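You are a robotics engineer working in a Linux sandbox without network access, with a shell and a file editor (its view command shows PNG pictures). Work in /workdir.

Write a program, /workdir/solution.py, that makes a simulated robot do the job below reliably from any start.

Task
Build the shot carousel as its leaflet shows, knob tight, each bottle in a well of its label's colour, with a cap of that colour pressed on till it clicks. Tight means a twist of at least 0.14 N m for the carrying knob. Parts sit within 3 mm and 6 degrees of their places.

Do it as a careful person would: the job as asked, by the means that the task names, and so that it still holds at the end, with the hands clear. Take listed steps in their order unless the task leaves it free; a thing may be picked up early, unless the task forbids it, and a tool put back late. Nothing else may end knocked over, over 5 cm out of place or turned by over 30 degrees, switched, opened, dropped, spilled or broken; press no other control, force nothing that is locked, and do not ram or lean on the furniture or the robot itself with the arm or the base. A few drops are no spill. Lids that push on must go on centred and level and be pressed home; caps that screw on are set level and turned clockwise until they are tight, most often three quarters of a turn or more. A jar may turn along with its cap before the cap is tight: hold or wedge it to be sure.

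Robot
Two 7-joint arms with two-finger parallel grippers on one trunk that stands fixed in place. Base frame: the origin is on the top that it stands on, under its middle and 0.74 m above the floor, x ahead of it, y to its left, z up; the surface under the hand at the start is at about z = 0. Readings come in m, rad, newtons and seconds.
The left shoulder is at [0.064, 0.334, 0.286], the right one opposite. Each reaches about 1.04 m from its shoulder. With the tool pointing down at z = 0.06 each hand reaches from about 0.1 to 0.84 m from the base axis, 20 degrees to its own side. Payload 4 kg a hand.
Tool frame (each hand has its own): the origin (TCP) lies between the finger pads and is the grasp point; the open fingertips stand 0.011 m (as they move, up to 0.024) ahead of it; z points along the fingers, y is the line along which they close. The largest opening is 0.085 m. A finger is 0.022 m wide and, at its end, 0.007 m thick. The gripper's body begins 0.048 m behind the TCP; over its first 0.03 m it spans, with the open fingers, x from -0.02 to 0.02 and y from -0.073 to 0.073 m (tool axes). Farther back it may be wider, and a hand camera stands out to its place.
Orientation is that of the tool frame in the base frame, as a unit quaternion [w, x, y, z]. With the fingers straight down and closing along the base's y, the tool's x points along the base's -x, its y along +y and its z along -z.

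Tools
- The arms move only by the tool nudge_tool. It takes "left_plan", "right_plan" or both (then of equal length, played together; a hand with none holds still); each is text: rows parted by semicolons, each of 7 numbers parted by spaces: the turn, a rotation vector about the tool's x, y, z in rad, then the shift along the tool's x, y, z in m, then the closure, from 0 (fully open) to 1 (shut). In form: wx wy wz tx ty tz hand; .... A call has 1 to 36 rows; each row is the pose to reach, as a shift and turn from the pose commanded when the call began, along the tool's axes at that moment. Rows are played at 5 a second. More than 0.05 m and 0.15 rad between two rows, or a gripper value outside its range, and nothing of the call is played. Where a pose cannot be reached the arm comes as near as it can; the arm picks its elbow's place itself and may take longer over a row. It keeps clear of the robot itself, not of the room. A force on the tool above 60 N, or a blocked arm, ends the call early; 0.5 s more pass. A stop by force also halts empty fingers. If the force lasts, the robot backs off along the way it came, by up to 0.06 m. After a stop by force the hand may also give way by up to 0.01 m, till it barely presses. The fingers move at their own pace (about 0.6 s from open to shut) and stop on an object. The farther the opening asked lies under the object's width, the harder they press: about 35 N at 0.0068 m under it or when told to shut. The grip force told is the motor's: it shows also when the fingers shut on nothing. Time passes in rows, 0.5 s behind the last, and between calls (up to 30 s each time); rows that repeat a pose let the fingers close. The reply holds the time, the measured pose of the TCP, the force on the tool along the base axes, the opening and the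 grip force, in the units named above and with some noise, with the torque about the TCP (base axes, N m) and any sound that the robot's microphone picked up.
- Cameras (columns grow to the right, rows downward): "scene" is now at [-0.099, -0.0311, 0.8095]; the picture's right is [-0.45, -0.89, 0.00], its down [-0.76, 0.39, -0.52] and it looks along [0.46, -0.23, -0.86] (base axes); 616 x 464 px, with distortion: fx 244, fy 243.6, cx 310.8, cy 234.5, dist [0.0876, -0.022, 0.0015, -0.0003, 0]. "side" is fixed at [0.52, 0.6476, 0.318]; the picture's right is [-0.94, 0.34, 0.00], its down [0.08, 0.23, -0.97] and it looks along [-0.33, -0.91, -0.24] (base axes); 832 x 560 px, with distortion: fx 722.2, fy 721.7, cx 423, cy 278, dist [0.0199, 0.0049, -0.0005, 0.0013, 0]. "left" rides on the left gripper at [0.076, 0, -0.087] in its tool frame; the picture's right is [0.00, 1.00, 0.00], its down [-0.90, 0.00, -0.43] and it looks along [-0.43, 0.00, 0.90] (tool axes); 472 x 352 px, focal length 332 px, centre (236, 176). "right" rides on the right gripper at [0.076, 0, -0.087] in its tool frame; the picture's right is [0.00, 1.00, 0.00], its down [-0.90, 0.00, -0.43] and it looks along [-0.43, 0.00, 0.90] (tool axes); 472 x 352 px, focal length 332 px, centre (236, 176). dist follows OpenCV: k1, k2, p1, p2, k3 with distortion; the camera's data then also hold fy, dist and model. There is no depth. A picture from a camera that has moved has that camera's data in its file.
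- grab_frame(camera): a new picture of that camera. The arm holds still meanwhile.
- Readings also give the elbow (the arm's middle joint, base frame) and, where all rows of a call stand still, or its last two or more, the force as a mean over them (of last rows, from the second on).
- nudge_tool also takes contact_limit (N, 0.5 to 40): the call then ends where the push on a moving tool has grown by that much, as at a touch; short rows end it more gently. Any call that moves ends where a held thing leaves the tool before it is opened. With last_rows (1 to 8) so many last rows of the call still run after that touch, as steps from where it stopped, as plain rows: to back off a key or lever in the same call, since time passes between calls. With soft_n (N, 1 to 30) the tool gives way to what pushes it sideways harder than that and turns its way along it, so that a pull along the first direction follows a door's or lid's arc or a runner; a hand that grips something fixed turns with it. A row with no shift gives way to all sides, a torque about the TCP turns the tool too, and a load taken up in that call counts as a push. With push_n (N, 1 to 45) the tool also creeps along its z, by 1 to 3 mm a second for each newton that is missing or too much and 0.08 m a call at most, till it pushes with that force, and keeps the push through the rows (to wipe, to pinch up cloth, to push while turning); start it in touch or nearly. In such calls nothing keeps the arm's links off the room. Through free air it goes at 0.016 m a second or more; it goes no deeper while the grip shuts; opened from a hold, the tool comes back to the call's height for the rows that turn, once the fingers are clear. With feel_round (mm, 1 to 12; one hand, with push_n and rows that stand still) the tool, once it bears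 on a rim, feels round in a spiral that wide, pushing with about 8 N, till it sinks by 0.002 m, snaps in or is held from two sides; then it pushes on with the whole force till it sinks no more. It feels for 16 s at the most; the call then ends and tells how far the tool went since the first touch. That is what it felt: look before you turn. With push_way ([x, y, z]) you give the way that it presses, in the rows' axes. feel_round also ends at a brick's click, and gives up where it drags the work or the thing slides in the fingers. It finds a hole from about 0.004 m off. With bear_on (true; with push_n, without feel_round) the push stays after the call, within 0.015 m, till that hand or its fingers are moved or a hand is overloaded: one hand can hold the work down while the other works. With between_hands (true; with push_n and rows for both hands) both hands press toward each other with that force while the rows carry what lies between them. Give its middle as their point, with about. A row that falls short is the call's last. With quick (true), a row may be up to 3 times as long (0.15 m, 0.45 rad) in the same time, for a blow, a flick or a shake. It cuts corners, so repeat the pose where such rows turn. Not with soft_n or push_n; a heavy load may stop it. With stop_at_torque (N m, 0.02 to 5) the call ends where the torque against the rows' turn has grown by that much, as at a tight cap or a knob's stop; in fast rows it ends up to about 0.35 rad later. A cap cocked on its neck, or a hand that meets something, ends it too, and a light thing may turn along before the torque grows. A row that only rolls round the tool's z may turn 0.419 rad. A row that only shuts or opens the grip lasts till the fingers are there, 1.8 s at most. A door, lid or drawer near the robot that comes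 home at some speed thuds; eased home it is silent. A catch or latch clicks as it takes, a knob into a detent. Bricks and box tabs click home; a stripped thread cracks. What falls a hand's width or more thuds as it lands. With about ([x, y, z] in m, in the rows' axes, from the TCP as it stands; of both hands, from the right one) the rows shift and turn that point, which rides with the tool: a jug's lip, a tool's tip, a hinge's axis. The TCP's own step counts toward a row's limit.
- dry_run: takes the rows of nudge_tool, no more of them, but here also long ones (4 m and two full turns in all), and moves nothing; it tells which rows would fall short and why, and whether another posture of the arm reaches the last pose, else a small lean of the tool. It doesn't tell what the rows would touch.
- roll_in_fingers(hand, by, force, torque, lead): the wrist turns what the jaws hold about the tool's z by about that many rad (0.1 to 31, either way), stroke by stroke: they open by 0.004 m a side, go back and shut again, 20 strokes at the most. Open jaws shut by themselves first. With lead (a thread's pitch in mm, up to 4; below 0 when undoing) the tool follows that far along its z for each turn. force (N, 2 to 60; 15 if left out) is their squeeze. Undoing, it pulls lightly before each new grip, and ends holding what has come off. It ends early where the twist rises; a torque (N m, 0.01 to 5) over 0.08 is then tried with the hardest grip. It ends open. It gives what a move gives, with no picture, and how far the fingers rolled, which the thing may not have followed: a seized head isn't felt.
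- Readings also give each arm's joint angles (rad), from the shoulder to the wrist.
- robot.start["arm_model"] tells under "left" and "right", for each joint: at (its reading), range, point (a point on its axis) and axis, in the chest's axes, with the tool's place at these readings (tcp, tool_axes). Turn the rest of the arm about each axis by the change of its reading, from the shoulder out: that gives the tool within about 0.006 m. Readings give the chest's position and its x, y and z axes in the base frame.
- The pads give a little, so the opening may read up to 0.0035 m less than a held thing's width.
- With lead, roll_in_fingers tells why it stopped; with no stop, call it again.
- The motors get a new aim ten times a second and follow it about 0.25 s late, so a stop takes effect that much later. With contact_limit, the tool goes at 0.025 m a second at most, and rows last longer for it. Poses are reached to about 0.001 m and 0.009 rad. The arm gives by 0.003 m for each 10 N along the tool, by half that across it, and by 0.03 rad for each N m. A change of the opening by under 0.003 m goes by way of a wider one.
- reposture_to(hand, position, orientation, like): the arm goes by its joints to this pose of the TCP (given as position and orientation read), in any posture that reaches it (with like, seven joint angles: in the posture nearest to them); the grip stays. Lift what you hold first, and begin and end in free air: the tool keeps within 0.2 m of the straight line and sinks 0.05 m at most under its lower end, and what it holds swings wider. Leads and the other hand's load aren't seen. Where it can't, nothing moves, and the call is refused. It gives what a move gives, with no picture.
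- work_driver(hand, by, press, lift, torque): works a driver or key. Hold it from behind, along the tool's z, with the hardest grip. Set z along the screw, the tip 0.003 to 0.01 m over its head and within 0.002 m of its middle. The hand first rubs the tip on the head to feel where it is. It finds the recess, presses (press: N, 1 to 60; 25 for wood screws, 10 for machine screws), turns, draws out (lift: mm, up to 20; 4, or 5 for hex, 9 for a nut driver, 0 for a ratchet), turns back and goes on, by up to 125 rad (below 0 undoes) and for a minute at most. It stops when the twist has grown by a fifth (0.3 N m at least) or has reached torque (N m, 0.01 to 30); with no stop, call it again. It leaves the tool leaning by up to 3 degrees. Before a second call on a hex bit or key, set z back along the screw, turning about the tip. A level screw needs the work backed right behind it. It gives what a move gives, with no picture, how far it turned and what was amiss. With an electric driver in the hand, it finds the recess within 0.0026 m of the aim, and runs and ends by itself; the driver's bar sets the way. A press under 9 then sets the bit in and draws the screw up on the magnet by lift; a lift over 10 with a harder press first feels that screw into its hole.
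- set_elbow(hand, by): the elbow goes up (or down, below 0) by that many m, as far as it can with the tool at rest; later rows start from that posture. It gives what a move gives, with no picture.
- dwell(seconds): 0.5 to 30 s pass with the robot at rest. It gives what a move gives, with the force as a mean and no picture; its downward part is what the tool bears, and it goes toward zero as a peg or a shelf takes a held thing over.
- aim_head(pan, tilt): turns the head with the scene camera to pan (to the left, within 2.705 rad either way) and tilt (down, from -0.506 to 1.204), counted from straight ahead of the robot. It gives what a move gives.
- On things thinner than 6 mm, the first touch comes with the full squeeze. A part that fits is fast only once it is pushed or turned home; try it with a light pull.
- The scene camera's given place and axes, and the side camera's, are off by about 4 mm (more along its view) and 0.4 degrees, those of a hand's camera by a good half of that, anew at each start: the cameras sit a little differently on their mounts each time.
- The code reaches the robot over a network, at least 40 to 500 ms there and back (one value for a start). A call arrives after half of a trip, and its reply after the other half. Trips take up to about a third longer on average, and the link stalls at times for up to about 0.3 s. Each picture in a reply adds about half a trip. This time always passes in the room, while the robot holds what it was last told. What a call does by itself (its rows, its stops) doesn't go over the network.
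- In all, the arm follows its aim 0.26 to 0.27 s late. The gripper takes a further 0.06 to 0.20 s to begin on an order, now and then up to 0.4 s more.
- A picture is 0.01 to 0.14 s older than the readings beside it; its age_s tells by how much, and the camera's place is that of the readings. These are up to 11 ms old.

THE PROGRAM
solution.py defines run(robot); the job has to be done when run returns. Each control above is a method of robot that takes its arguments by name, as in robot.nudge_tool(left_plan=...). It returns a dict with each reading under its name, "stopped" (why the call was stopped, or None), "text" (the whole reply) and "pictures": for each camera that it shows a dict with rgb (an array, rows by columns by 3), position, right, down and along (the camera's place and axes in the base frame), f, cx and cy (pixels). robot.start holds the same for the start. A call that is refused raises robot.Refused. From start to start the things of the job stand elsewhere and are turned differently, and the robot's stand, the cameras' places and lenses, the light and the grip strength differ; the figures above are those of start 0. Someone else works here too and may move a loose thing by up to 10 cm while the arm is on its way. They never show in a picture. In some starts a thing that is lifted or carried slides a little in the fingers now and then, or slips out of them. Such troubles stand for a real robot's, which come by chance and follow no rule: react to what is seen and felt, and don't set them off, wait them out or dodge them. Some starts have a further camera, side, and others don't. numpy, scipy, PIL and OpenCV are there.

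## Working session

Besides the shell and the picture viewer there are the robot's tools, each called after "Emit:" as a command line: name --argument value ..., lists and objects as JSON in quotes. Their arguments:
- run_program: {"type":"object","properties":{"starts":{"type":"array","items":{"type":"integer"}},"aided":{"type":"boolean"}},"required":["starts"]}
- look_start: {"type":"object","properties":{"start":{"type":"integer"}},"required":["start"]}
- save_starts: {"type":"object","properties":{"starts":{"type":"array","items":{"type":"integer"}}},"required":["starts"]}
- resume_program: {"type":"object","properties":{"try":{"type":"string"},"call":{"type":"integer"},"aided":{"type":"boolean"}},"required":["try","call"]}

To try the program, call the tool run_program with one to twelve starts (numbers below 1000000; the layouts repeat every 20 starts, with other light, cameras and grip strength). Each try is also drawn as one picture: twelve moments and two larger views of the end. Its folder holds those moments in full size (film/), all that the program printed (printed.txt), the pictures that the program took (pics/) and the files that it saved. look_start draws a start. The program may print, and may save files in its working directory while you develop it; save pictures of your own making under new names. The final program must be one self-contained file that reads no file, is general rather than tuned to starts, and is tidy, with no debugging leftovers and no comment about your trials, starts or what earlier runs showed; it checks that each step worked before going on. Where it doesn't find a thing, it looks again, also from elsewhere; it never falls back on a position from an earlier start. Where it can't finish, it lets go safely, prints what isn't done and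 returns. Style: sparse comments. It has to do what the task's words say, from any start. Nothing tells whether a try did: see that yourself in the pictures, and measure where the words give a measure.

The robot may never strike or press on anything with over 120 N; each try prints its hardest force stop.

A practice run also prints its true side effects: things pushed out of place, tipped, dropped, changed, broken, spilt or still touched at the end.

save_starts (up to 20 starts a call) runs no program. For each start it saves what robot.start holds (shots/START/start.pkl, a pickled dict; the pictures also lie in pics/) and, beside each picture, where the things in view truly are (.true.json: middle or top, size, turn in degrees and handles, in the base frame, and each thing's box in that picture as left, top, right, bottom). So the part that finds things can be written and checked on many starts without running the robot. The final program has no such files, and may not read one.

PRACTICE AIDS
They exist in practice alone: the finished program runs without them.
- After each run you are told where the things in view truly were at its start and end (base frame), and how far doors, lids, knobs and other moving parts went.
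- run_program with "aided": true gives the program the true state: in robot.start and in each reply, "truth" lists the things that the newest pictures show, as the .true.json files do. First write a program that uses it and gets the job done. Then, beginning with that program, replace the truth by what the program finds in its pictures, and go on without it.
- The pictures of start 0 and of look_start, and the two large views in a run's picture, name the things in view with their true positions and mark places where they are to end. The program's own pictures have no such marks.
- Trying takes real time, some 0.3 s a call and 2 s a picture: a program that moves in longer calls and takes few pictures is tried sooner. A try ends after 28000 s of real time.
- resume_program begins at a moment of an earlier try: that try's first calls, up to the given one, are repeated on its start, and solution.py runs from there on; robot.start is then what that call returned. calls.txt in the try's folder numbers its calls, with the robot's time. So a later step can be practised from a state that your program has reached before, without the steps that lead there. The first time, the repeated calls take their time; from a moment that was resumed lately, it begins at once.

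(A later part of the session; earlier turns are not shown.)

```bash
cd /workdir && cat src/j_job.py
```

```text
# ---------------------------------------------------------------- handling

class Handler(Planner):
    """Picks parts up and sets them down. Held is the part in the tool's frame, origin the same where it was taken."""

    def __init__(self, robot):
        super().__init__(robot)
        self.held = self.origin = None

    def held_part(self):
        return self.held.moved(*self.arms.frame(self.hand))

    def hold(self, part):
        self.held = in_tool_frame(part, *self.arms.frame(self.hand))
        self.held.p[1] = 0

    def check_hold(self):
        if self.arms.width(self.hand) < self.origin.grip_width - 3.5 * MM:
            self.arms.grip(self.hand, 0)
        if self.arms.width(self.hand) < 4 * MM:
            fallen, self.held = self.held_part(), None
            self.world.loose[fallen.put_on(at_height(fallen.p, 0.0))] = self.world.loose[self.origin] = 0
            raise Trouble(f"the {fallen.kind.name} has slipped out of the fingers")

    def look_at_held(self):
        """Takes a picture and follows any slide of the part. Returns the picture and whether the hold is still good."""
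        view = self.picture()
        self.check_hold()
        before = self.held_part()
        part, support = find_slide(view, before)
        seen = support > 0.85 * part.kind.least_support
        if seen:
            self.hold(read_label(view, part))
        return view, seen and norm(part.axes[:, 2] - before.axes[:, 2]) < 0.12 and norm(part.middle - before.middle) < 0.4 * part.kind.height

    def carry(self, spot, yaw):
        floor = 0.11 + self.arms.frame(self.hand)[0][2] - self.held_part().spot[2]
        return self.travel(self.hand, rest_pose(self.held, spot, yaw), self.world.cylinders(), self.held.spheres(), floor)

    def approach(self, grip):
        """Brings the open hand before the part and takes a picture."""
        self.change_to(grip.hand)
        self.arms.set_opening(grip.hand, grip.part.grip_width + PICK_SLACK)
        if not self.travel(grip.hand, backed_off(grip.pose), self.world.cylinders()):
            raise Trouble(f"there is no way to the {grip.part.kind.name}")
        return self.picture()

    def reach_round(self, part, pose):
        if self.arms.move(self.hand, pose, step=0.005, contact_limit=5):
            raise Trouble(f"the fingers met something at the {part.kind.name}")

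    def close_on(self, part, pose):
        hand, arms = self.hand, self.arms
        arms.settle(hand, pose, within=MM)
        arms.grip(hand, 0)
        if abs(arms.width(hand) - part.grip_width) > 3.5 * MM:
            arms.grip(hand, part.grip_width + PICK_SLACK)
            raise Trouble(f"the fingers did not close on the {part.kind.name}")

    def make_sure(self, grip):
        """Brings the hand before the part, and looks whether it is still there."""
        world, part = self.world, grip.part
        self.failed.append(grip.pose)
        votes, stance = world.loose[part], part.axes[:, 2]
        world.update(self.approach(grip))
        seen = world.loose.get(part, 0) > votes
        if seen and part.axes[:, 2] @ stance < 0.9:
            raise Trouble(f"the {part.kind.name} is turned another way than it seemed")
        world.loose[part] = 0
        if not seen:
            raise Trouble(f"the {part.kind.name} is not where it was")

    def push(self, grip):
        _, hand, part, pose, stroke = grip
        offset = pose.p - part.p
        self.make_sure(grip)
        pose = pose._replace(p=part.p + offset)
        self.arms.grip(hand, 0)
        self.reach_round(part, pose)
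        self.arms.move(hand, pose.shifted(stroke), step=0.005, contact_limit=3)
        part.p = part.p + (self.arms.pose(hand).p - pose.p - RUN_UP * unit(stroke)) * [1, 1, 0]
        self.withdraw()
        self.arms.grip(hand, part.grip_width + PICK_SLACK)

    def pick(self, grip):
        _, hand, part, pose, lift = grip
        world, arms = self.world, self.arms
        self.make_sure(grip)
        pose = grip_pose(part, pose.yaw, pose.pitch)
        gaps = self.space.clearance(hand, [backed_off(pose, by) for by in (0, 0.02, 0.05)], hand_spheres(arms.width(hand)),
                                    world.cylinders(but=part), self.other_arm(hand))
        if gaps.min() < -1.5 * MM:
            raise Trouble(f"something stands too near the {part.kind.name}")
        self.reach_round(part, pose)
        self.close_on(part, pose)
        self.failed.pop()
        del world.loose[part]
        self.hold(part)
        self.origin = part
        arms.move(hand, pose.shifted(lift), step=0.025)
        self.check_hold()

    def lower(self, pose, force):
        self.arms.move(self.hand, pose, step=0.004, contact_limit=force)
        self.check_hold()
        return self.held_part().spot[2]

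    def raise_held(self, height):
        if (rise := height - self.held_part().spot[2]) > 0.002:
            self.arms.move(self.hand, self.arms.pose(self.hand).shifted(rise * UP), step=0.02)
        self.check_hold()

    def let_go(self):
        self.arms.grip(self.hand, self.origin.grip_width + RELEASE_SLACK)
        self.held = None
        self.withdraw()

    def withdraw(self):
        self.arms.move(self.hand, backed_off(self.arms.pose(self.hand)), step=0.025)

    def try_spot(self, spot, yaw):
        """Sets the held part down there, if the spot looks and feels free."""
        if not self.carry(spot + 0.11 * UP, yaw):
            return False
        self.world.update(self.look_at_held()[0], [self.held_part()])
        pose = rest_pose(self.held, spot, yaw)
        landed = carried(self.held, pose)
        if not (self.world.has_room(landed) and self.roomy(self.hand, landed, [pose], self.origin.grip_width + RELEASE_SLACK)):
            return False
        if not any(self.lower(pose.shifted(-0.002 * UP), force) < gap for force, gap in ((3, 0.004), (6, 0.004), (9, 0.014))):
            self.raise_held(0.11)
            return False
        self.world.loose[landed] = 1
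        self.let_go()
        self.world.update(self.picture())
        return True

    def set_down(self):
        spots = self.free_spots(self.origin)
        choices = chain(self.releases(self.hand, self.held, self.origin, spots, choosy=True),
                        self.releases(self.hand, self.held, self.origin, [*spots, self.origin.spot], choosy=False))
        if not any(self.try_spot(*choice) for choice in islice(choices, 3)):
            raise Trouble(f"there is no room to set the {self.held.kind.name} down")

    def move_aside(self, parts):
        """Puts one of the parts in a handier place; if they are hemmed in, moves a neighbour or pushes one of them."""
        def around(reach):
            return [[other] for part in parts for other in self.world.neighbours(part, reach)[:3]]

        grip = next(filter(None, map(self.plan_aside, [parts, *around(0.07)])), None)
        if not grip and (stroke := next(filter(None, map(self.plan_push, parts)), None)):
            return self.push(stroke)
        if not (grip := grip or next(filter(None, map(self.plan_aside, around(0.14))), None)):
            raise Trouble(f"no hand can get at the {parts[0].kind.name}")
        self.pick(grip)
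        return self.set_down()

    def get_clear(self):
        """Leaves the work and frees the hand."""
        hand = self.hand
        if self.held:
            self.check_hold()
            over_carousel = norm((self.held_part().p - self.world.built[0].p)[:2]) < TURNTABLE.radius + self.held.kind.radius
            self.raise_held(0.185 if over_carousel else 0.11)
            self.set_down()
        elif self.arms.pose(hand).p[2] < 0.11 or cylinder_distance(self.arms.pose(hand).p, self.world.cylinders()) < 0.04:
            self.withdraw()


# ---------------------------------------------------------------- the job

class Builder(Handler):
    def __init__(self, robot):
        super().__init__(robot)
        self.regrips = 0
        self.knob_turned, self.knob_tight = 0.0, False

    def hover(self):
        """Brings the held part over a free place and looks at both. Returns the place and the tool's yaw."""
        kind, world = self.held.kind, self.world
        for _ in range(3):
            grips = self.grips(self.hand, world.places(kind), rest_pose(self.held, UP).pitch, RELEASE_SLACK)
            grip = next((g for g in grips[:12:4] if self.carry(at_height(g.part.p, hover_height(g.part)), g.pose.yaw)), None)
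            if not grip:
                raise Trouble(f"the {kind.name} cannot reach its place as it is held")
            view, well_held = self.look_at_held()
            if self.held.kind is not kind:
                raise Trouble(f"what is held is no {kind.name}")
            if not well_held and self.regrips < 3:
                self.regrips += 1
                raise Trouble(f"the {kind.name} has slid too far in the fingers")
            if kind is not TURNTABLE and not world.update(view, [self.held_part()]):
                raise Trouble("the carousel is not where it was")
            if kind in CAP.values():
                bottle = min(world.built, key=lambda part: norm(part.point(CAP_SEAT) - grip.part.p))
                bottle.p = (recognise(view, bottle, [*world.parts(but=bottle), self.held_part()], 0.003) or bottle).p
            place = min(world.places(kind), key=lambda place: norm(place.p - grip.part.p))
            if norm(place.p - grip.part.p) < 0.008:
                return place, grip.pose.yaw
        raise Trouble("the carousel does not stand still")

    def clicked(self):
        return any(sound in self.arms.heard for sound in ("snap", "click"))

    def insert(self, place, yaw):
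        """Lowers the held part to its place, feeling for the opening where it catches. Returns whether it went in."""
        kind, hand, arms = place.kind, self.hand, self.arms
        mouth = FOOT.height if kind in STACK else place.p[2] + WELL_TOP - WELL_FLOOR
        inside = max((mouth + place.p[2]) / 2, mouth - 0.028)
        high, above, seated = (rest_pose(self.held, at_height(place.p, z), yaw) for z in (hover_height(place) - 0.008, mouth + 0.005, place.p[2]))
        arms.follow(hand, [[arms.pose(hand), high, above]], step=0.02)
        arms.settle(hand, above)
        self.check_hold()
        arms.heard = ""
        for attempt in range(3):
            entered = self.held_part().spot[2] < mouth - 0.004
            if attempt == 2 and kind is not TURNTABLE and kind not in CAP.values():
                arms.press(hand, 8, feel_round=2 if entered else 4)
            here = arms.pose(hand)
            goal = here._replace(p=at_height(here.p, max(seated.p[2], OVER_SPINDLE) - 1.5 * MM))
            if self.lower(goal, 8 if entered else 4) < inside or (kind in CAP.values() and self.clicked()):
                return True
        self.raise_held(hover_height(place))
        return False

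    def press_cap(self):
        for force in (15, 30):
            self.arms.press(self.hand, force)
            if self.clicked():
                return
        raise Trouble("the cap did not click")

    def free_turn(self, way):
        """How far the hand can turn on the spot, anticlockwise (1) or clockwise (-1)."""
        hand, pose = self.hand, self.arms.pose(self.hand)
        angles = np.arange(0, max(1.9 - way * self.space.roll(hand, pose), 0.25), 0.1)
        poses = [pose._replace(yaw=pose.yaw + way * angle) for angle in angles]
        gaps = self.space.clearance(hand, poses, hand_spheres(0.05), [], self.other_arm(hand), self.arms.joints(hand))
        return angles[np.minimum.accumulate(gaps) > min(gaps[0], 0.005) - 0.002][-1]

    def start_thread(self):
        spot, yaw = self.held_part().spot, self.arms.pose(self.hand).yaw
        self.knob_turned = self.free_turn(-1)
        poses = [rest_pose(self.held, spot, yaw - angle) for angle in np.linspace(0, self.knob_turned, 12)]
        self.arms.follow(self.hand, [poses], push_n=5)

    def tighten_knob(self):
        """Runs the knob down in strokes till it is snug, then tightens it while bearing on the foot."""
        arms, (knob,) = self.arms, self.world.mounted(KNOB)
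        grip = next((grip for hand in self.hands() for grip in self.grips(hand, [knob], 0.0)), None)
        if not grip or not self.world.update(self.approach(grip)):
            raise Trouble("the knob cannot be reached")
        hand, snug = self.hand, False
        self.reach_round(knob, grip_pose(knob, grip.pose.yaw, 0.0))
        for _ in range(30):
            arms.twist(hand, -self.free_turn(1), 0.4)
            self.close_on(knob, grip_pose(knob, arms.pose(hand).yaw, 0.0))
            stroke, roll, gripped_at = self.free_turn(-1), self.space.roll(hand, arms.pose(hand)), arms.frame(hand)[0]
            if snug:
                arms.press(hand, 7)
                snug = self.knob_tight = arms.twist(hand, min(stroke, 0.65), 0.02, push_n=7, stop_at_torque=KNOB_TORQUE)
            else:
                rate = 0.4 if self.knob_turned + stroke < 0.8 * KNOB_TURN else 0.12
                snug = arms.twist(hand, stroke, rate, push_n=5, stop_at_torque=0.1)
            self.knob_turned += roll - self.space.roll(hand, arms.pose(hand))
            knob.p = (gripped_at + arms.frame(hand)[0]) / 2
            knob.p[2] = STACK[KNOB] - KNOB_LEAD * min(self.knob_turned, KNOB_TURN) / TAU
            arms.grip(hand, KNOB.grip_width + PICK_SLACK)
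            if self.knob_tight:
                break
        self.withdraw()
        if not self.knob_tight or self.knob_turned < 0.6 * KNOB_TURN:
            self.knob_tight = False
            raise Impasse("the knob does not run down its thread")
        self.world.update(self.picture())

    def add(self, grip):
        kind = grip.part.kind
        self.pick(grip)
        for _ in range(2):
            place, yaw = self.hover()
            if self.insert(place, yaw):
                break
        else:
            raise Trouble(f"the {kind.name} does not go down to its place")
        if kind in CAP.values():
            self.press_cap()
        if kind is KNOB:
            self.start_thread()
        self.let_go()
        if not self.is_filled(place, self.picture()):
            if kind not in CAP.values():
                raise Trouble(f"the {kind.name} is not seen in its place")
            self.world.mount(place)

    def step(self):
        """Does the next thing that brings the job on."""
        world = self.world
        if not world.built:
            return self.take_stock()
        self.clear_doubts()
        if world.mounted(KNOB) and not self.knob_tight:
            return self.tighten_knob()
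        kind = next(kind for kind in LEAFLET_ORDER if world.unmounted(kind))
        if not world.found(kind):
            return self.search(kind)
        if kind is TURNTABLE:
            in_the_way = [part for part in world.neighbours(world.built[0], kind.radius + 0.008) if part.kind is not kind]
            if in_the_way:
                return self.move_aside(in_the_way[:1])
        if grip := self.plan_direct(world.found(kind)):
            return self.add(grip)
        return self.move_aside(world.found(kind))

    def not_done(self):
        left = [f"{self.world.unmounted(kind)} x {kind.name} not in place" for kind in LEAFLET_ORDER if self.world.unmounted(kind)]
        return left + ["knob not tight"] * (not self.knob_tight)

    def advance(self):
        """Works until one more item of the job is done."""
        left, upset = self.not_done(), False
        self.regrips = 0
        for _ in range(MOST_STEPS):
            try:
                if upset:
                    self.get_clear()
                    self.find_carousel()
                upset = False
                self.step()
            except Trouble as trouble:
                print(f"Trying again: {trouble}.")
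                upset = True
            if not upset and self.not_done() != left:
                return
        raise Impasse("the same step keeps failing")

    def finish(self):
        for step in (self.get_clear, self.get_clear, lambda: self.park(self.hand, self.world.cylinders())):
            try:
                step()
            except (Trouble, self.robot.Refused) as trouble:
                print(f"While getting clear: {trouble}.")


def run(robot):
    builder = Builder(robot)
    try:
        builder.measure_room()
        while builder.not_done():
            builder.advance()
    except (Trouble, Impasse, robot.Refused) as trouble:
        print(f"Stopping: {trouble}.")
    if builder.space.room:
        builder.finish()
    left = builder.not_done()
    print(f"Not done: {'; '.join(left)}." if left else "The carousel is built.")
```

```bash
cd /workdir && cat src/i_plan.py
```

```text
# ---------------------------------------------------------------- choosing grips

Grip = namedtuple("Grip", "cost hand part pose lift")
PITCHES = (0.0, -0.2, 0.2, -0.4, 0.4, -0.6, 0.6, -0.8, 0.8)
RIGHTING_PITCHES = (-0.8, 0.8, 0.6, -1.0, -0.6)
STAND_OFF, RUN_UP = 0.09, 0.012


def grip_pose(part, yaw, pitch):
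    """Holds a lying part across its axis, a standing one with the pads' lowest corner at its grip height."""
    tip, lean = tip_reach(part.grip_width), np.clip(pitch / 0.5, -1, 1)
    if part.stance == LYING:
        yaw += wrap(2 * (bearing(part.axes[:, 2]) - yaw)) / 2
        return Pose(part.point(part.kind.side_height) - tool_axes(yaw, pitch) @ [0.003 * lean, 0, tip - 0.008], yaw, pitch)
    ahead, lowest = (0.007 * lean, part.kind.grip_height) if part.stance == UPRIGHT else (0, 0.003)
    on_axis = tool_axes(yaw, pitch) @ [ahead, 0, tip - 0.004]
    height = part.spot[2] + lowest + tip * np.cos(pitch) + PAD_HALF * abs(np.sin(pitch))
    return Pose(at_height(part.p - on_axis, height), yaw, pitch)


def in_tool_frame(part, p, axes):
    held = part.moved(-p @ axes, axes.T)
    return held.flipped() if part.kind in REVERSIBLE and held.axes[2, 2] > 0 else held


def rest_pose(held, spot, yaw=0.0):
    """The tool pose that puts the held part on the spot, as near to upright as the wrist allows."""
    upright = np.arctan2(-held.axes[0, 2], -held.axes[2, 2])
    pitch = next(pitch for pitch in upright - np.sign(upright) * np.arange(3) * TAU / 4 if abs(pitch) < 1.1)
    return Pose(spot - held.moved(0, tool_axes(yaw, pitch)).spot, yaw, pitch)


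def carried(held, pose):
    return held.moved(pose.p, pose.axes)


def rights(grip):
    """Whether the grip lets its part be set down nearer to upright than it is."""
    held = in_tool_frame(grip.part, grip.pose.p, grip.pose.axes)
    return carried(held, rest_pose(held, UP)).stance > grip.part.stance


def backed_off(pose, by=STAND_OFF):
    return pose.shifted(-by * pose.axes[:, 2])


def rising(pose, drift):
    """Straight up or, with drift, also away from whatever made the hand lean."""
    return at_height(-drift * pose.axes[:, 2], 1.0)


def hover_height(place):
    """How high a part's underside is held while its place is looked at."""
    if place.spot[2] < 0.01:
        return 0.11
    return 0.135 if place.kind in BOTTLE.values() else 0.185


class Planner(Looker):
    """Chooses hand, grip and, where a part has to change either, a spot to set it down."""

    def __init__(self, robot):
        super().__init__(robot)
        self.failed = []

    def failures_at(self, pose):
        return sum(norm(pose.p - bad.p) < 0.02 and abs(wrap(pose.yaw - bad.yaw)) < 0.6 and abs(pose.pitch - bad.pitch) < 0.3
                   for bad in self.failed)

    def roomy(self, hand, part, poses, opening, drift=0.0):
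        """Grips in those poses that leave room to come to the part and to lift it, the best first."""
        spheres, other_arm = hand_spheres(opening), self.other_arm(hand)
        things = self.world.cylinders(but=part)
        if part.kind in STACK and part.spot[2] > 0.01:
            things, poses = [], [q.raised_to(OVER_SPINDLE) for q in poses]
        lift = hover_height(part) - part.spot[2]
        top = max(lift, 0.195 - part.spot[2])
        gaps = np.full(len(poses), 0.015)
        laden = np.vstack([spheres, in_tool_frame(part, poses[0].p, poses[0].axes).spheres()])
        for back, up in [(back, 0) for back in (0, 0.02, 0.05, STAND_OFF)] + [(0, up) for up in (0.015, 0.04, 0.075, lift, top)]:
            way = [backed_off(q, back).shifted(up * rising(q, drift)) for q in poses]
            gaps = np.minimum(gaps, self.space.clearance(hand, way, laden if drift * up else spheres, things, other_arm))
            poses, gaps = [q for q, gap in zip(poses, gaps) if gap > 0], gaps[gaps > 0]
            if not poses:
                return []
        here = self.arms.pose(hand)
        grips = [Grip(self.space.effort(hand, here, q) - 4000 * gap + 30 * self.failures_at(q), hand, part, q, lift * rising(q, drift))
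                 for q, gap in zip(poses, gaps)]
        return sorted(grips, key=lambda grip: grip.cost)

    def grips(self, hand, parts, pitch, slack=PICK_SLACK, drift=0.0):
        grips = []
        for part in parts:
            yaws = bearing(part.axes[:, 2]) + np.array([0, np.pi]) if part.stance == LYING else YAWS
            grips += self.roomy(hand, part, [grip_pose(part, yaw, pitch) for yaw in yaws], part.grip_width + slack, drift)
        return sorted((grip for grip in grips if self.failures_at(grip.pose) < 2), key=lambda grip: grip.cost)

    def ways_in(self, kind):
        """Each hand and pitch with which a part of this kind can be put on the carousel."""
        for pitch, hand in product(PITCHES[:1 if kind is KNOB else 5], self.hands()):
            if self.grips(hand, self.world.places(kind), pitch, RELEASE_SLACK):
                yield hand, pitch

    def plan_direct(self, parts):
        for hand, pitch in self.ways_in(parts[0].kind):
            if grips := self.grips(hand, [part for part in parts if part.stance == UPRIGHT], pitch):
                return grips[0]
        return None

    def free_gaps(self, part, spots):
        """How much of the table would be free round the part on each spot."""
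        carousel = (*self.world.built[0].p[:2], TURNTABLE.radius + 0.02 * (part.kind is not TURNTABLE), 0, 1)
        things = np.vstack([self.world.cylinders(but=part), self.space.stands, carousel]) - [0, 0, 0, 1, 0]
        return np.minimum(cylinder_distance(spots, things), self.space.room.distance(spots)) - part.footprint

    def free_spots(self, part):
        """Spots on the table for the part, the roomy and near ones first."""
        room = self.space.room
        points = level_grid(np.arange(0.1, room.back, 0.02), np.arange(room.right, room.left, 0.02), 0.0).reshape(-1, 3)
        gaps = self.free_gaps(part, points)
        spots = []
        for i in np.argsort(0.1 * norm(points - part.spot) - np.minimum(gaps, 0.07)):
            if gaps[i] > 0.008 and all(norm(points[i] - spot) > 0.04 for spot in spots):
                spots.append(points[i])
        return spots

    def is_handy(self, part, ways_in):
        """Whether the part could be taken up there for its next step."""
        if part.stance == UPRIGHT:
            return not ways_in or any(self.grips(hand, [part], pitch) for hand, pitch in ways_in)
        return any(any(map(rights, self.grips(hand, [part], pitch))) for hand, pitch in product(self.hands(), RIGHTING_PITCHES[:2]))

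    def releases(self, hand, held, origin, spots, choosy):
        """Spots and yaws at which the held part can be set down; if choosy, only handy ones."""
        ways_in = list(islice(self.ways_in(held.kind), 2))
        for spot in spots:
            poses = [rest_pose(held, spot, yaw) for yaw in YAWS]
            grips = self.roomy(hand, carried(held, poses[0]), poses, origin.grip_width + PICK_SLACK)
            for grip in grips:
                landed = carried(held, grip.pose)
                if self.world.has_room(landed) and (not choosy or self.is_handy(landed, ways_in)):
                    yield spot, grip.pose.yaw
                    break
                if landed.stance != LYING:
                    break

    def plan_aside(self, parts):
        """A grip with which one of the parts can be set down more handily, if possible nearer to upright."""
        fallen = [part for part in parts if part.stance != UPRIGHT]
        for righting, choosy in (True, True), (True, False), (False, True):
            for drift, pitch, hand in product((0.0, 0.6, 1.3), RIGHTING_PITCHES if righting else PITCHES, self.hands()):
                grips = self.grips(hand, fallen if righting else parts, pitch, PICK_SLACK, drift)
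                if grip := next((grip for grip in grips if rights(grip) == righting), None):
                    held = in_tool_frame(grip.part, grip.pose.p, grip.pose.axes)
                    if any(self.releases(hand, held, grip.part, self.free_spots(grip.part), choosy)):
                        return grip
        return None

    def can_push(self, hand, part, pose, stroke):
        path = [pose.shifted(share * stroke) for share in np.linspace(0, 1, 8)]
        shut = path + [backed_off(q, by) for q in path[::7] for by in (0.02, 0.05)]
        return all(self.space.clearance(hand, poses, hand_spheres(opening), self.world.cylinders(but=part), self.other_arm(hand)).min() > 0
                   for poses, opening in ((shut, 0), ([*map(backed_off, path[::7])], part.grip_width + PICK_SLACK)))

    def plan_push(self, part):
        """A stroke of the shut fingertips that brings the part more into the open, a lying one lengthwise if possible."""
        shifts = np.vstack([length * heading(bearing(part.axes[:, 2]) + YAWS[::3]) for length in (0.04, 0.07, 0.1)])
        skews = np.array(sorted(YAWS, key=lambda skew: abs(np.sin(2 * skew))))
        for shift in shifts[np.argsort(0.1 * norm(np.cross(unit(shifts), part.axes[:, 2])) - self.free_gaps(part, part.spot + shifts))]:
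            spots, way = np.linspace(part.spot, part.spot + shift, 6), unit(shift)
            gaps = self.free_gaps(part, spots)
            if gaps.min() < min(gaps[0] - 0.01, 0) or not all(self.world.has_room(part.put_on(spot), but=part) for spot in spots[1:]):
                continue
            tips = part.spot + (((part.spheres()[:, :3] - part.spot) @ way).min() - PAD_HALF - RUN_UP) * way + 0.011 * UP
            for pitch, hand, yaw in product(PITCHES, self.hands(), bearing(way) + skews):
                pose, stroke = backed_off(Pose(tips, yaw, pitch), tip_reach(0)), shift + RUN_UP * way
                if pose.axes[:, 2] @ way > -0.25 and self.failures_at(pose) < 2 and self.can_push(hand, part, pose, stroke):
                    return Grip(0, hand, part, pose, stroke)
        return None
```

```bash
cd /workdir && cat src/d_space.py src/e_arms.py src/f_moves.py
```

```text
# ---------------------------------------------------------------- reach and clearance

def hand_spheres(width):
    """Spheres (x, y, z, r) in the tool frame that cover fingers, gripper, camera and wrist."""
    tip, half = tip_reach(width), width / 2
    s = []
    for side in (-1, 1):
        for back in np.arange(0.004, 0.04, 0.007):
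            s += [(x, side * (half + 0.004), tip - back, 0.004) for x in (-0.0075, 0, 0.0075)]
        s += [(0, side * (half + 0.008), tip - back, 0.006) for back in (0.017, 0.025, 0.033)]
        for x in (-0.007, 0.007):
            s += [(x, side * (half + out), tip - back, 0.009)
                  for out, back in ((0.009, 0.045), (0.017, 0.049), (0.023, 0.055), (0.025, 0.066))]
    span = 0.053 + 0.1 * width
    s += [(x, y, z, 0.012) for x in (-0.009, 0.009) for y in np.linspace(-span, span, 9) for z in (-0.06, -0.082)]
    s += [(-0.046, y, z, 0.016) for y in (-0.02, 0, 0.02) for z in (-0.102, -0.127)]
    s += [(0.082, y, -0.1, 0.022) for y in (-0.01, 0.01)] + [(0.052, 0, -0.117, 0.012)]
    s += [(0.055, y, -0.165, 0.022) for y in (-0.027, 0, 0.027)]
    s += [(0, 0, z, 0.042) for z in (-0.112, -0.14, -0.17, -0.2, -0.235)]
    s += [(0, 0, -0.275, 0.05), (0, 0, -WRIST_TO_TCP, 0.055)]
    return np.array(s)


def sphere_chain(a, b, count, radius):
    return np.c_[np.linspace(a, b, count), np.full(count, radius)]


def cylinder_distance(points, cylinders):
    """Distance to the nearest of the upright cylinders (x, y, r, bottom, top)."""
    c = np.asarray(cylinders, float).reshape(-1, 5)
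    out = np.hypot(points[..., 0, None] - c[:, 0], points[..., 1, None] - c[:, 1]) - c[:, 2]
    over = np.maximum(points[..., 2, None] - c[:, 4], c[:, 3] - points[..., 2, None])
    gap = np.hypot(np.maximum(out, 0), np.maximum(over, 0)) + np.minimum(np.maximum(out, over), 0)
    return gap.min(axis=-1, initial=1.0)


@dataclass
class Room:
    """The corner that the table stands in, the leaflet, and the line left of which other things stand."""
    right: float
    back: float
    leaflet_front: float
    leaflet_right: float
    left: float = 2.0

    def distance(self, points):
        x, y, z = np.moveaxis(points, -1, 0)
        leaflet = np.maximum.reduce([(self.leaflet_front - x) * 0.82 + z * 0.57, self.leaflet_right - y, z - 0.3])
        others = np.maximum(self.left - y, z - 0.16)
        return np.minimum.reduce([y - self.right - 0.008, self.back - x - 0.012, leaflet - 0.005, others])


class Chain:
    """An arm's joints, to foresee where the robot will put its elbow."""

    def __init__(self, model, chest):
        self.zero = np.array(model["at"])
        self.points = np.vstack([model["point"], model["tcp"]]) + chest
        self.hinges = unit(np.array(model["axis"]))
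        self.tool = np.array(model["tool_axes"]).T

    def place(self, joints):
        frame, points, hinges = np.eye(3), [self.points[0]], []
        for hinge, swing, link in zip(self.hinges, turn(self.hinges * (joints - self.zero)[:, None]), np.diff(self.points, axis=0)):
            hinges.append(frame @ hinge)
            frame = frame @ swing
            points.append(points[-1] + frame @ link)
        return np.array(points), np.array(hinges), frame @ self.tool

    def track(self, joints, poses):
        """The joint angles and the elbow's places along a path."""
        joints, found = np.array(joints), []
        for pose in poses:
            for _ in range(3):
                points, hinges, axes = self.place(joints)
                error = np.r_[pose.p - points[-1], Rotation.from_matrix(pose.axes @ axes.T).as_rotvec()]
                jacobian = np.hstack([np.cross(hinges, points[-1] - points[:-1]), hinges]).T
                joints = joints + jacobian.T @ np.linalg.solve(jacobian @ jacobian.T + 1e-4 * np.eye(6), error)
            found.append((joints, points[3]))
        return tuple(map(np.array, zip(*found)))


class Space:
    """Tells which tool poses an arm reaches with its elbow up, and how much room they leave."""

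    def __init__(self, start):
        chest = np.array(start["chest position"])
        self.chain = {hand: Chain(start["arm_model"][hand], chest) for hand in HANDS}
        self.shoulder = {hand: at_height(chain.points[0], chain.points[1, 2]) for hand, chain in self.chain.items()}
        self.stands = [(0.01, 0, 0.05, 0, 0.09)] + [(x, 0, 0.036, 0.08, 0.125) for x in (0.03, 0, -0.04, -0.08)]
        self.stands += [(0.06, y, 0.019, 0.08, 0.125) for y in (-0.014, 0.014)]
        for x, y, _ in self.shoulder.values():
            self.stands += [(x, y, 0.048, 0, 0.22), (x, y, 0.068, 0.22, 0.35)]
        self.pole = np.vstack([sphere_chain((-0.02, 0, 0.12), (-0.15, 0, 0.78), 22, 0.025), [-0.11, -0.02, 0.83, 0.08]])
        self.room = None

    def has_view(self, eye, point):
        return cylinder_distance(np.linspace(point, eye, 25)[1:], self.stands).min() > 0.012

    def posture(self, hand, poses):
        """Joint angles, elbows, wrists and a mask of what is reachable."""
        shoulder, (p, axes) = self.shoulder[hand], frames(poses)
        wrist = p - WRIST_TO_TCP * axes[:, :, 2]
        d = wrist - shoulder
        azimuth = bearing(d)
        bend = np.arccos(np.clip((norm(d) ** 2 - UPPER_ARM ** 2 - FOREARM ** 2) / (2 * UPPER_ARM * FOREARM), -1, 1))
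        lean = np.arctan2(norm(d[:, :2]), d[:, 2]) - np.arctan2(FOREARM * np.sin(bend), UPPER_ARM + FOREARM * np.cos(bend))
        elbow = shoulder + UPPER_ARM * (turn_z(azimuth) @ turn_y(lean))[:, :, 2]
        local = np.swapaxes(turn_z(azimuth) @ turn_y(lean + bend), 1, 2) @ axes
        swivel = np.arctan2(local[:, 1, 2], local[:, 0, 2])
        nod = np.arccos(np.clip(local[:, 2, 2], -1, 1))
        roll = np.arctan2(-local[:, 2, 1], local[:, 2, 0])
        sign = 1 if hand == "left" else -1
        joints = np.c_[-sign * azimuth, lean, 0 * lean, bend, sign * swivel, nod, sign * roll]
        ok = ((bend > 0.4) & (bend < 2.46) & (nod > 0.25) & (nod < 1.98) & (abs(roll) < 2.8)
              & (abs(swivel) < 1.75) & (abs(azimuth) < 2.2) & (norm(d[:, :2]) > 0.17))
        return joints, elbow, wrist, ok

    def gaps(self, p, axes, elbows, spheres, things, other_arm):
        """Least gap round the arm for each tool place and elbow."""
        balls, result = np.vstack([self.pole, other_arm]), []
        for tcp, tool, elbow in zip(p, axes, elbows):
            arm = np.vstack([np.c_[tcp + spheres[:, :3] @ tool.T, spheres[:, 3]],
                             sphere_chain(tcp - WRIST_TO_TCP * tool[:, 2], elbow, 6, 0.055), [*elbow, 0.07]])
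            at, radius = arm[:, :3], arm[:, 3]
            near = balls[norm(balls[:, None, :3] - at[::6]).min(axis=1) < 0.25]
            to_balls = (norm(at[:, None] - near[:, :3]) - near[:, 3]).min(axis=1, initial=1.0)
            to_table = np.where(radius > 0.0115, at[:, 2] - 0.003, 1.0)
            gaps = [self.room.distance(at), cylinder_distance(at, self.stands) - 0.006, to_balls - 0.015,
                    cylinder_distance(at, things) - 0.002, to_table]
            result.append((np.minimum.reduce(gaps) - radius).min())
        return np.array(result)

    def clearance(self, hand, poses, spheres, things, other_arm, joints=None):
        """Least gap at each pose, or -1 where it is out of reach; with joints, the poses are a path from there."""
        p, axes = frames(poses)
        _, elbows, _, ok = self.posture(hand, poses)
        if joints is not None:
            _, elbows = self.chain[hand].track(joints, poses)
        result = np.full(len(p), -1.0)
        result[ok] = self.gaps(p[ok], axes[ok], elbows[ok], spheres, things, other_arm)
        return result

    def swing_clearance(self, hand, joints, new_joints, spheres, things, other_arm):
        points, _, axes = map(np.array, zip(*map(self.chain[hand].place, np.linspace(joints, new_joints, 30))))
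        return self.gaps(points[:, -1], axes, points[:, 3], spheres, things, other_arm)

    def wrist_offset(self, hand, pose):
        return (pose.p - WRIST_TO_TCP * pose.axes[:, 2] - self.shoulder[hand])[:2]

    def roll(self, hand, pose):
        """How far the tool is turned anticlockwise from the middle of its range."""
        return wrap(pose.yaw - bearing(self.wrist_offset(hand, pose)) - np.pi)

    def effort(self, hand, here, pose):
        roll = self.roll(hand, pose)
        return 30 * norm(pose.p - here.p) + 3 * abs(roll - self.roll(hand, here)) + 2 * roll ** 2

    def sweep(self, hand, a, b):
        """Poses from a to b that keep the wrist off the shoulder and the roll within its range."""
        shoulder = self.shoulder[hand]
        ends = np.array([self.wrist_offset(hand, q) for q in (a, b)])
        rolls = np.array([self.roll(hand, q) for q in (a, b)]) + np.pi
        count = int(max(norm(b.p - a.p) / 0.025, abs(np.diff(rolls + bearing(ends))[0]) / 0.2, abs(b.pitch - a.pitch) / 0.08)) + 2
        line = np.linspace(*ends, count)
        line = unit(line) * np.maximum(norm(line), min(0.29, *norm(ends)))[:, None]
        yaws = bearing(line) + np.linspace(*rolls, count)
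        pitches = np.linspace(a.pitch, b.pitch, count)
        xy = shoulder[:2] + line + WRIST_TO_TCP * tool_axes(yaws, pitches)[:, :2, 2]
        return [Pose(*q) for q in zip(np.c_[xy, np.linspace(a.p[2], b.p[2], count)], yaws, pitches)]


# ---------------------------------------------------------------- motion

def eased(length):
    """Fractions of a way that is so many full-speed rows long, with a soft start and end."""
    count = 1
    while True:
        i = np.arange(count)
        speed = np.minimum.reduce([np.ones(count), 0.35 * (i + 1), 0.2 + 0.35 * i[::-1]])
        if speed.sum() >= length:
            return np.cumsum(speed) / speed.sum()
        count += 1


def timed(poses, step):
    """Rows (position, axes) along the poses."""
    p = np.array([q.p for q in poses])
    angles = np.c_[np.unwrap([q.yaw for q in poses]), [q.pitch for q in poses]]
    along = np.r_[0, np.cumsum(np.maximum(norm(np.diff(p, axis=0)) / step, norm(np.diff(angles, axis=0)) / 0.135) + 1e-9)]
    rows = np.array([np.interp(eased(along[-1]) * along[-1], along, v) for v in np.c_[p, angles].T]).T
    return [(row[:3], tool_axes(*row[3:])) for row in rows]


class Arms:
    """Sends poses in the base frame to the robot and keeps its newest readings."""

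    def __init__(self, robot):
        self.robot = robot
        self.reading = robot.start
        self.aim = {hand: self.frame(hand) for hand in HANDS}
        self.closure = {hand: 0.0 for hand in HANDS}
        self.heard = ""

    def frame(self, hand):
        w, x, y, z = self.reading[hand + "_orientation"]
        return np.array(self.reading[hand + "_position"]), Rotation.from_quat([x, y, z, w]).as_matrix()

    def pose(self, hand):
        p, axes = self.aim[hand]
        return Pose(p, np.arctan2(-axes[0, 1], axes[1, 1]), np.arctan2(-axes[2, 0], -axes[2, 2]))

    def width(self, hand):
        return self.reading[hand + "_width"]

    def joints(self, hand):
        return np.array(self.reading[hand + "_joint angles"])

    def force(self, hand):
        return np.array(self.reading[hand + "_force"])

    def call(self, control, **arguments):
        self.reading = getattr(self.robot, control)(**arguments)
        self.heard += " " + str(self.reading.get("heard") or "")
        return self.reading["stopped"]

    def plan(self, hand, rows):
        p, axes = self.aim[hand]
        lines, last = [], np.zeros(3)
        for q, r in rows:
            short = Rotation.from_matrix(axes.T @ r).as_rotvec()
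            last = min((short + n * TAU * unit(short) for n in (0, -1, 1)), key=lambda v: norm(v - last))
            lines.append(" ".join(f"{v:.5f}" for v in [*last, *(q - p) @ axes, self.closure[hand]]))
        return {hand + "_plan": "; ".join(lines)}

    def play(self, hand, rows, **options):
        """Plays the rows; returns why they ended early, or None."""
        for first in range(0, len(rows), 36):
            chunk = rows[first:first + 36]
            stopped = self.call("nudge_tool", **self.plan(hand, chunk), **options)
            p, axes = self.frame(hand)
            strayed = norm(p - chunk[-1][0]) > 0.005 or np.linalg.norm(axes - chunk[-1][1]) > 0.03
            self.aim[hand] = (p, axes) if stopped or strayed or "push_n" in options else chunk[-1]
            if stopped:
                return stopped
        return None

    def follow(self, hand, legs, step=0.045, **options):
        return self.play(hand, [row for leg in legs for row in timed(leg, step)], **options)

    def move(self, hand, pose, step=0.035, **options):
        return self.follow(hand, [[self.pose(hand), pose]], step, **options)

    def settle(self, hand, pose, within=0.6 * MM):
        """Goes to a nearby pose and trims what the joints' friction leaves over."""
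        trim = np.zeros(3)
        for attempt in range(5):
            error = self.frame(hand)[0] - pose.p
            aimed = self.pose(hand)
            if norm(error * [1, 1, 0.5]) < within and abs(wrap(aimed.yaw - pose.yaw)) + abs(aimed.pitch - pose.pitch) < 0.005:
                return
            if attempt or norm(aimed.p - pose.p) < 0.3 * MM:
                trim -= np.clip(0.6 * error, -1.5 * MM, 1.5 * MM)
            self.move(hand, pose.shifted(trim), step=0.02)

    def set_opening(self, hand, width):
        """Takes effect with the next move."""
        self.closure[hand] = float(np.clip(1 - width / OPEN, 0, 1))

    def grip(self, hand, width):
        self.set_opening(hand, width)
        self.play(hand, [self.aim[hand]])

    def press(self, hand, force, **options):
        down = -self.aim[hand][1][2]
        return self.play(hand, [self.aim[hand]] * 6, push_n=force, push_way=down.tolist(), **options)

    def twist(self, hand, angle, rate, **options):
        """Rolls the tool clockwise, at most by rate in a row. Returns whether a torque stopped it."""
        p, axes = self.aim[hand]
        return "torque" in str(self.play(hand, [(p, axes @ turn_z(angle * f)) for f in eased(abs(angle) / rate)], **options))

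    def would_reach(self, hand, legs):
        poses = [q for leg in legs for q in leg[1:-1:3] + [leg[-1]]]
        poses = [poses[i] for i in np.unique(np.linspace(0, len(poses) - 1, 36).round().astype(int))]
        return "would fall short" not in self.robot.dry_run(**self.plan(hand, [(q.p, q.axes) for q in poses]))["text"]

    def reposture(self, hand, pose, joints):
        x, y, z, w = Rotation.from_matrix(pose.axes).as_quat().tolist()
        try:
            stopped = self.call("reposture_to", hand=hand, position=pose.p.tolist(), orientation=[w, x, y, z], like=joints.tolist())
        except self.robot.Refused:
            return False
        self.aim[hand] = self.frame(hand)
        if stopped:
            raise Trouble(f"the {hand} hand was stopped on its way")
        return True


def passable(gaps):
    """Whether a way is clear, but for the tight spots that it leaves or ends in."""
    at_ends = np.minimum(np.maximum.accumulate(gaps), np.maximum.accumulate(gaps[::-1])[::-1])
    return gaps[-1] > -0.02 and (gaps > np.minimum(at_ends, 0) - 3 * MM).all()


class Mover:
    """Takes the hands from place to place, one at work and the other parked high."""

    def __init__(self, robot):
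        self.robot = robot
        self.arms = Arms(robot)
        self.space = Space(robot.start)
        self.parking = {hand: Pose(at_height(self.space.shoulder[hand] + 0.315 * heading(azimuth), 0.44), azimuth + np.pi, 0.0)
                        for hand, azimuth in zip(HANDS, (0.7, 0.1))}

    def other_arm(self, hand, parked=True):
        other = HANDS[hand == "left"]
        pose = self.parking[other] if parked else self.arms.pose(other)
        _, (elbow,), (wrist,), _ = self.space.posture(other, [pose])
        if not parked:
            elbow = self.arms.reading[other + "_elbow"]
        return np.vstack([sphere_chain(self.space.shoulder[other] + 0.08 * UP, elbow, 6, 0.065),
                          sphere_chain(elbow, wrist, 5, 0.06), sphere_chain(wrist, pose.p + 0.05 * UP, 5, 0.09)])

    def routes(self, hand, goal, heights):
        """Ways that rise, go across and sink: direct ones first, then detours."""
        here, shoulder = self.arms.pose(hand), self.space.shoulder[hand]
        outwards = [bearing(point - shoulder) for point in ((here.p + goal.p) / 2, np.array([0.33, 0, 0]))]
        for azimuth, z in product([None, *outwards], heights):
            detour = [] if azimuth is None else [Pose(at_height(shoulder + 0.38 * heading(azimuth), z), azimuth + np.pi, 0.0)]
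            stops = [here] * int(z > here.p[2] + MM) + [here.raised_to(z), *detour, goal.raised_to(z)]
            stops += [goal] * int(z > goal.p[2] + MM)
            yield [self.space.sweep(hand, *pair) for pair in zip(stops, stops[1:])]

    def keeps_posture(self, hand, path):
        """Whether the elbow stays foreseeable on the path, and ends about upright and not leaning to a near wall."""
        joints, elbows = self.space.chain[hand].track(self.arms.joints(hand), path)
        upright, to_wall = self.space.posture(hand, path[-1:])[1][0], self.space.room.distance
        off_singular = np.hypot(np.sin(joints[:, 1]), np.maximum(np.cos(joints[:, 2]), 0)).min()
        return off_singular > 0.55 and norm(elbows[-1] - upright) < 0.15 and to_wall(elbows[-1]) > min(to_wall(upright) - 0.01, 0.13)

    def find_route(self, hand, goal, setting, floor, choosy):
        lowest = max(floor, min(self.arms.pose(hand).p[2], goal.p[2]))
        for legs in self.routes(hand, goal, lowest + np.array([0, 0.025, 0.05, 0.08, 0.11, 0.15, 0.2, 0.27])):
            path = list(chain(*legs))
            if all(passable(self.space.clearance(hand, path, *setting, joints)) for joints in (None, self.arms.joints(hand))):
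                if choosy and not self.keeps_posture(hand, path):
                    return None
                if self.arms.would_reach(hand, legs):
                    return legs
        return None

    def straighten(self, hand, goal, setting):
        """Stands the elbow upright again, going by the joints to a pose high on the way to the goal."""
        for legs in self.routes(hand, goal, (0.26, 0.35, 0.44)):
            poses = [q for q in chain(*legs) if q.p[2] > 0.255][::-3]
            postures, _, _, ok = self.space.posture(hand, poses)
            for i in np.flatnonzero(ok):
                gaps = self.space.swing_clearance(hand, self.arms.joints(hand), postures[i], *setting) - 0.008
                if gaps[-1] > 0 and passable(gaps) and self.arms.reposture(hand, poses[i], postures[i]):
                    return

    def travel(self, hand, goal, things, load=np.zeros((0, 4)), floor=0.14):
        """Goes by the lowest route that is well clear of the things; level legs keep the TCP above floor."""
        spheres = np.vstack([hand_spheres(self.arms.width(hand)), load])
        setting = spheres, np.add(things, [0, 0, 0.012, 0, 0.008]), self.other_arm(hand, parked=False)
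        legs = self.find_route(hand, goal, setting, floor, choosy=True)
        if not legs:
            self.straighten(hand, goal, setting)
            legs = self.find_route(hand, goal, setting, floor, choosy=False)
        if not legs:
            return False
        stopped = self.arms.follow(hand, legs)
        if not stopped and 0.004 < norm(self.arms.frame(hand)[0] - goal.p) < 0.03:
            stopped = self.arms.move(hand, goal)
        if stopped or norm(self.arms.frame(hand)[0] - goal.p) > 0.008:
            raise Trouble(f"the {hand} hand was stopped on its way")
        return True

    def park(self, hand, things):
        goal = self.parking[hand]
        if norm(self.arms.pose(hand).p - goal.p) > 0.01:
            if not self.travel(hand, goal, things, floor=0.22):
                raise Trouble(f"the {hand} hand finds no way to its parking place")
            if abs(self.arms.joints(hand)[2]) > 0.3:
                self.arms.reposture(hand, goal, self.space.posture(hand, [goal])[0][0])
```

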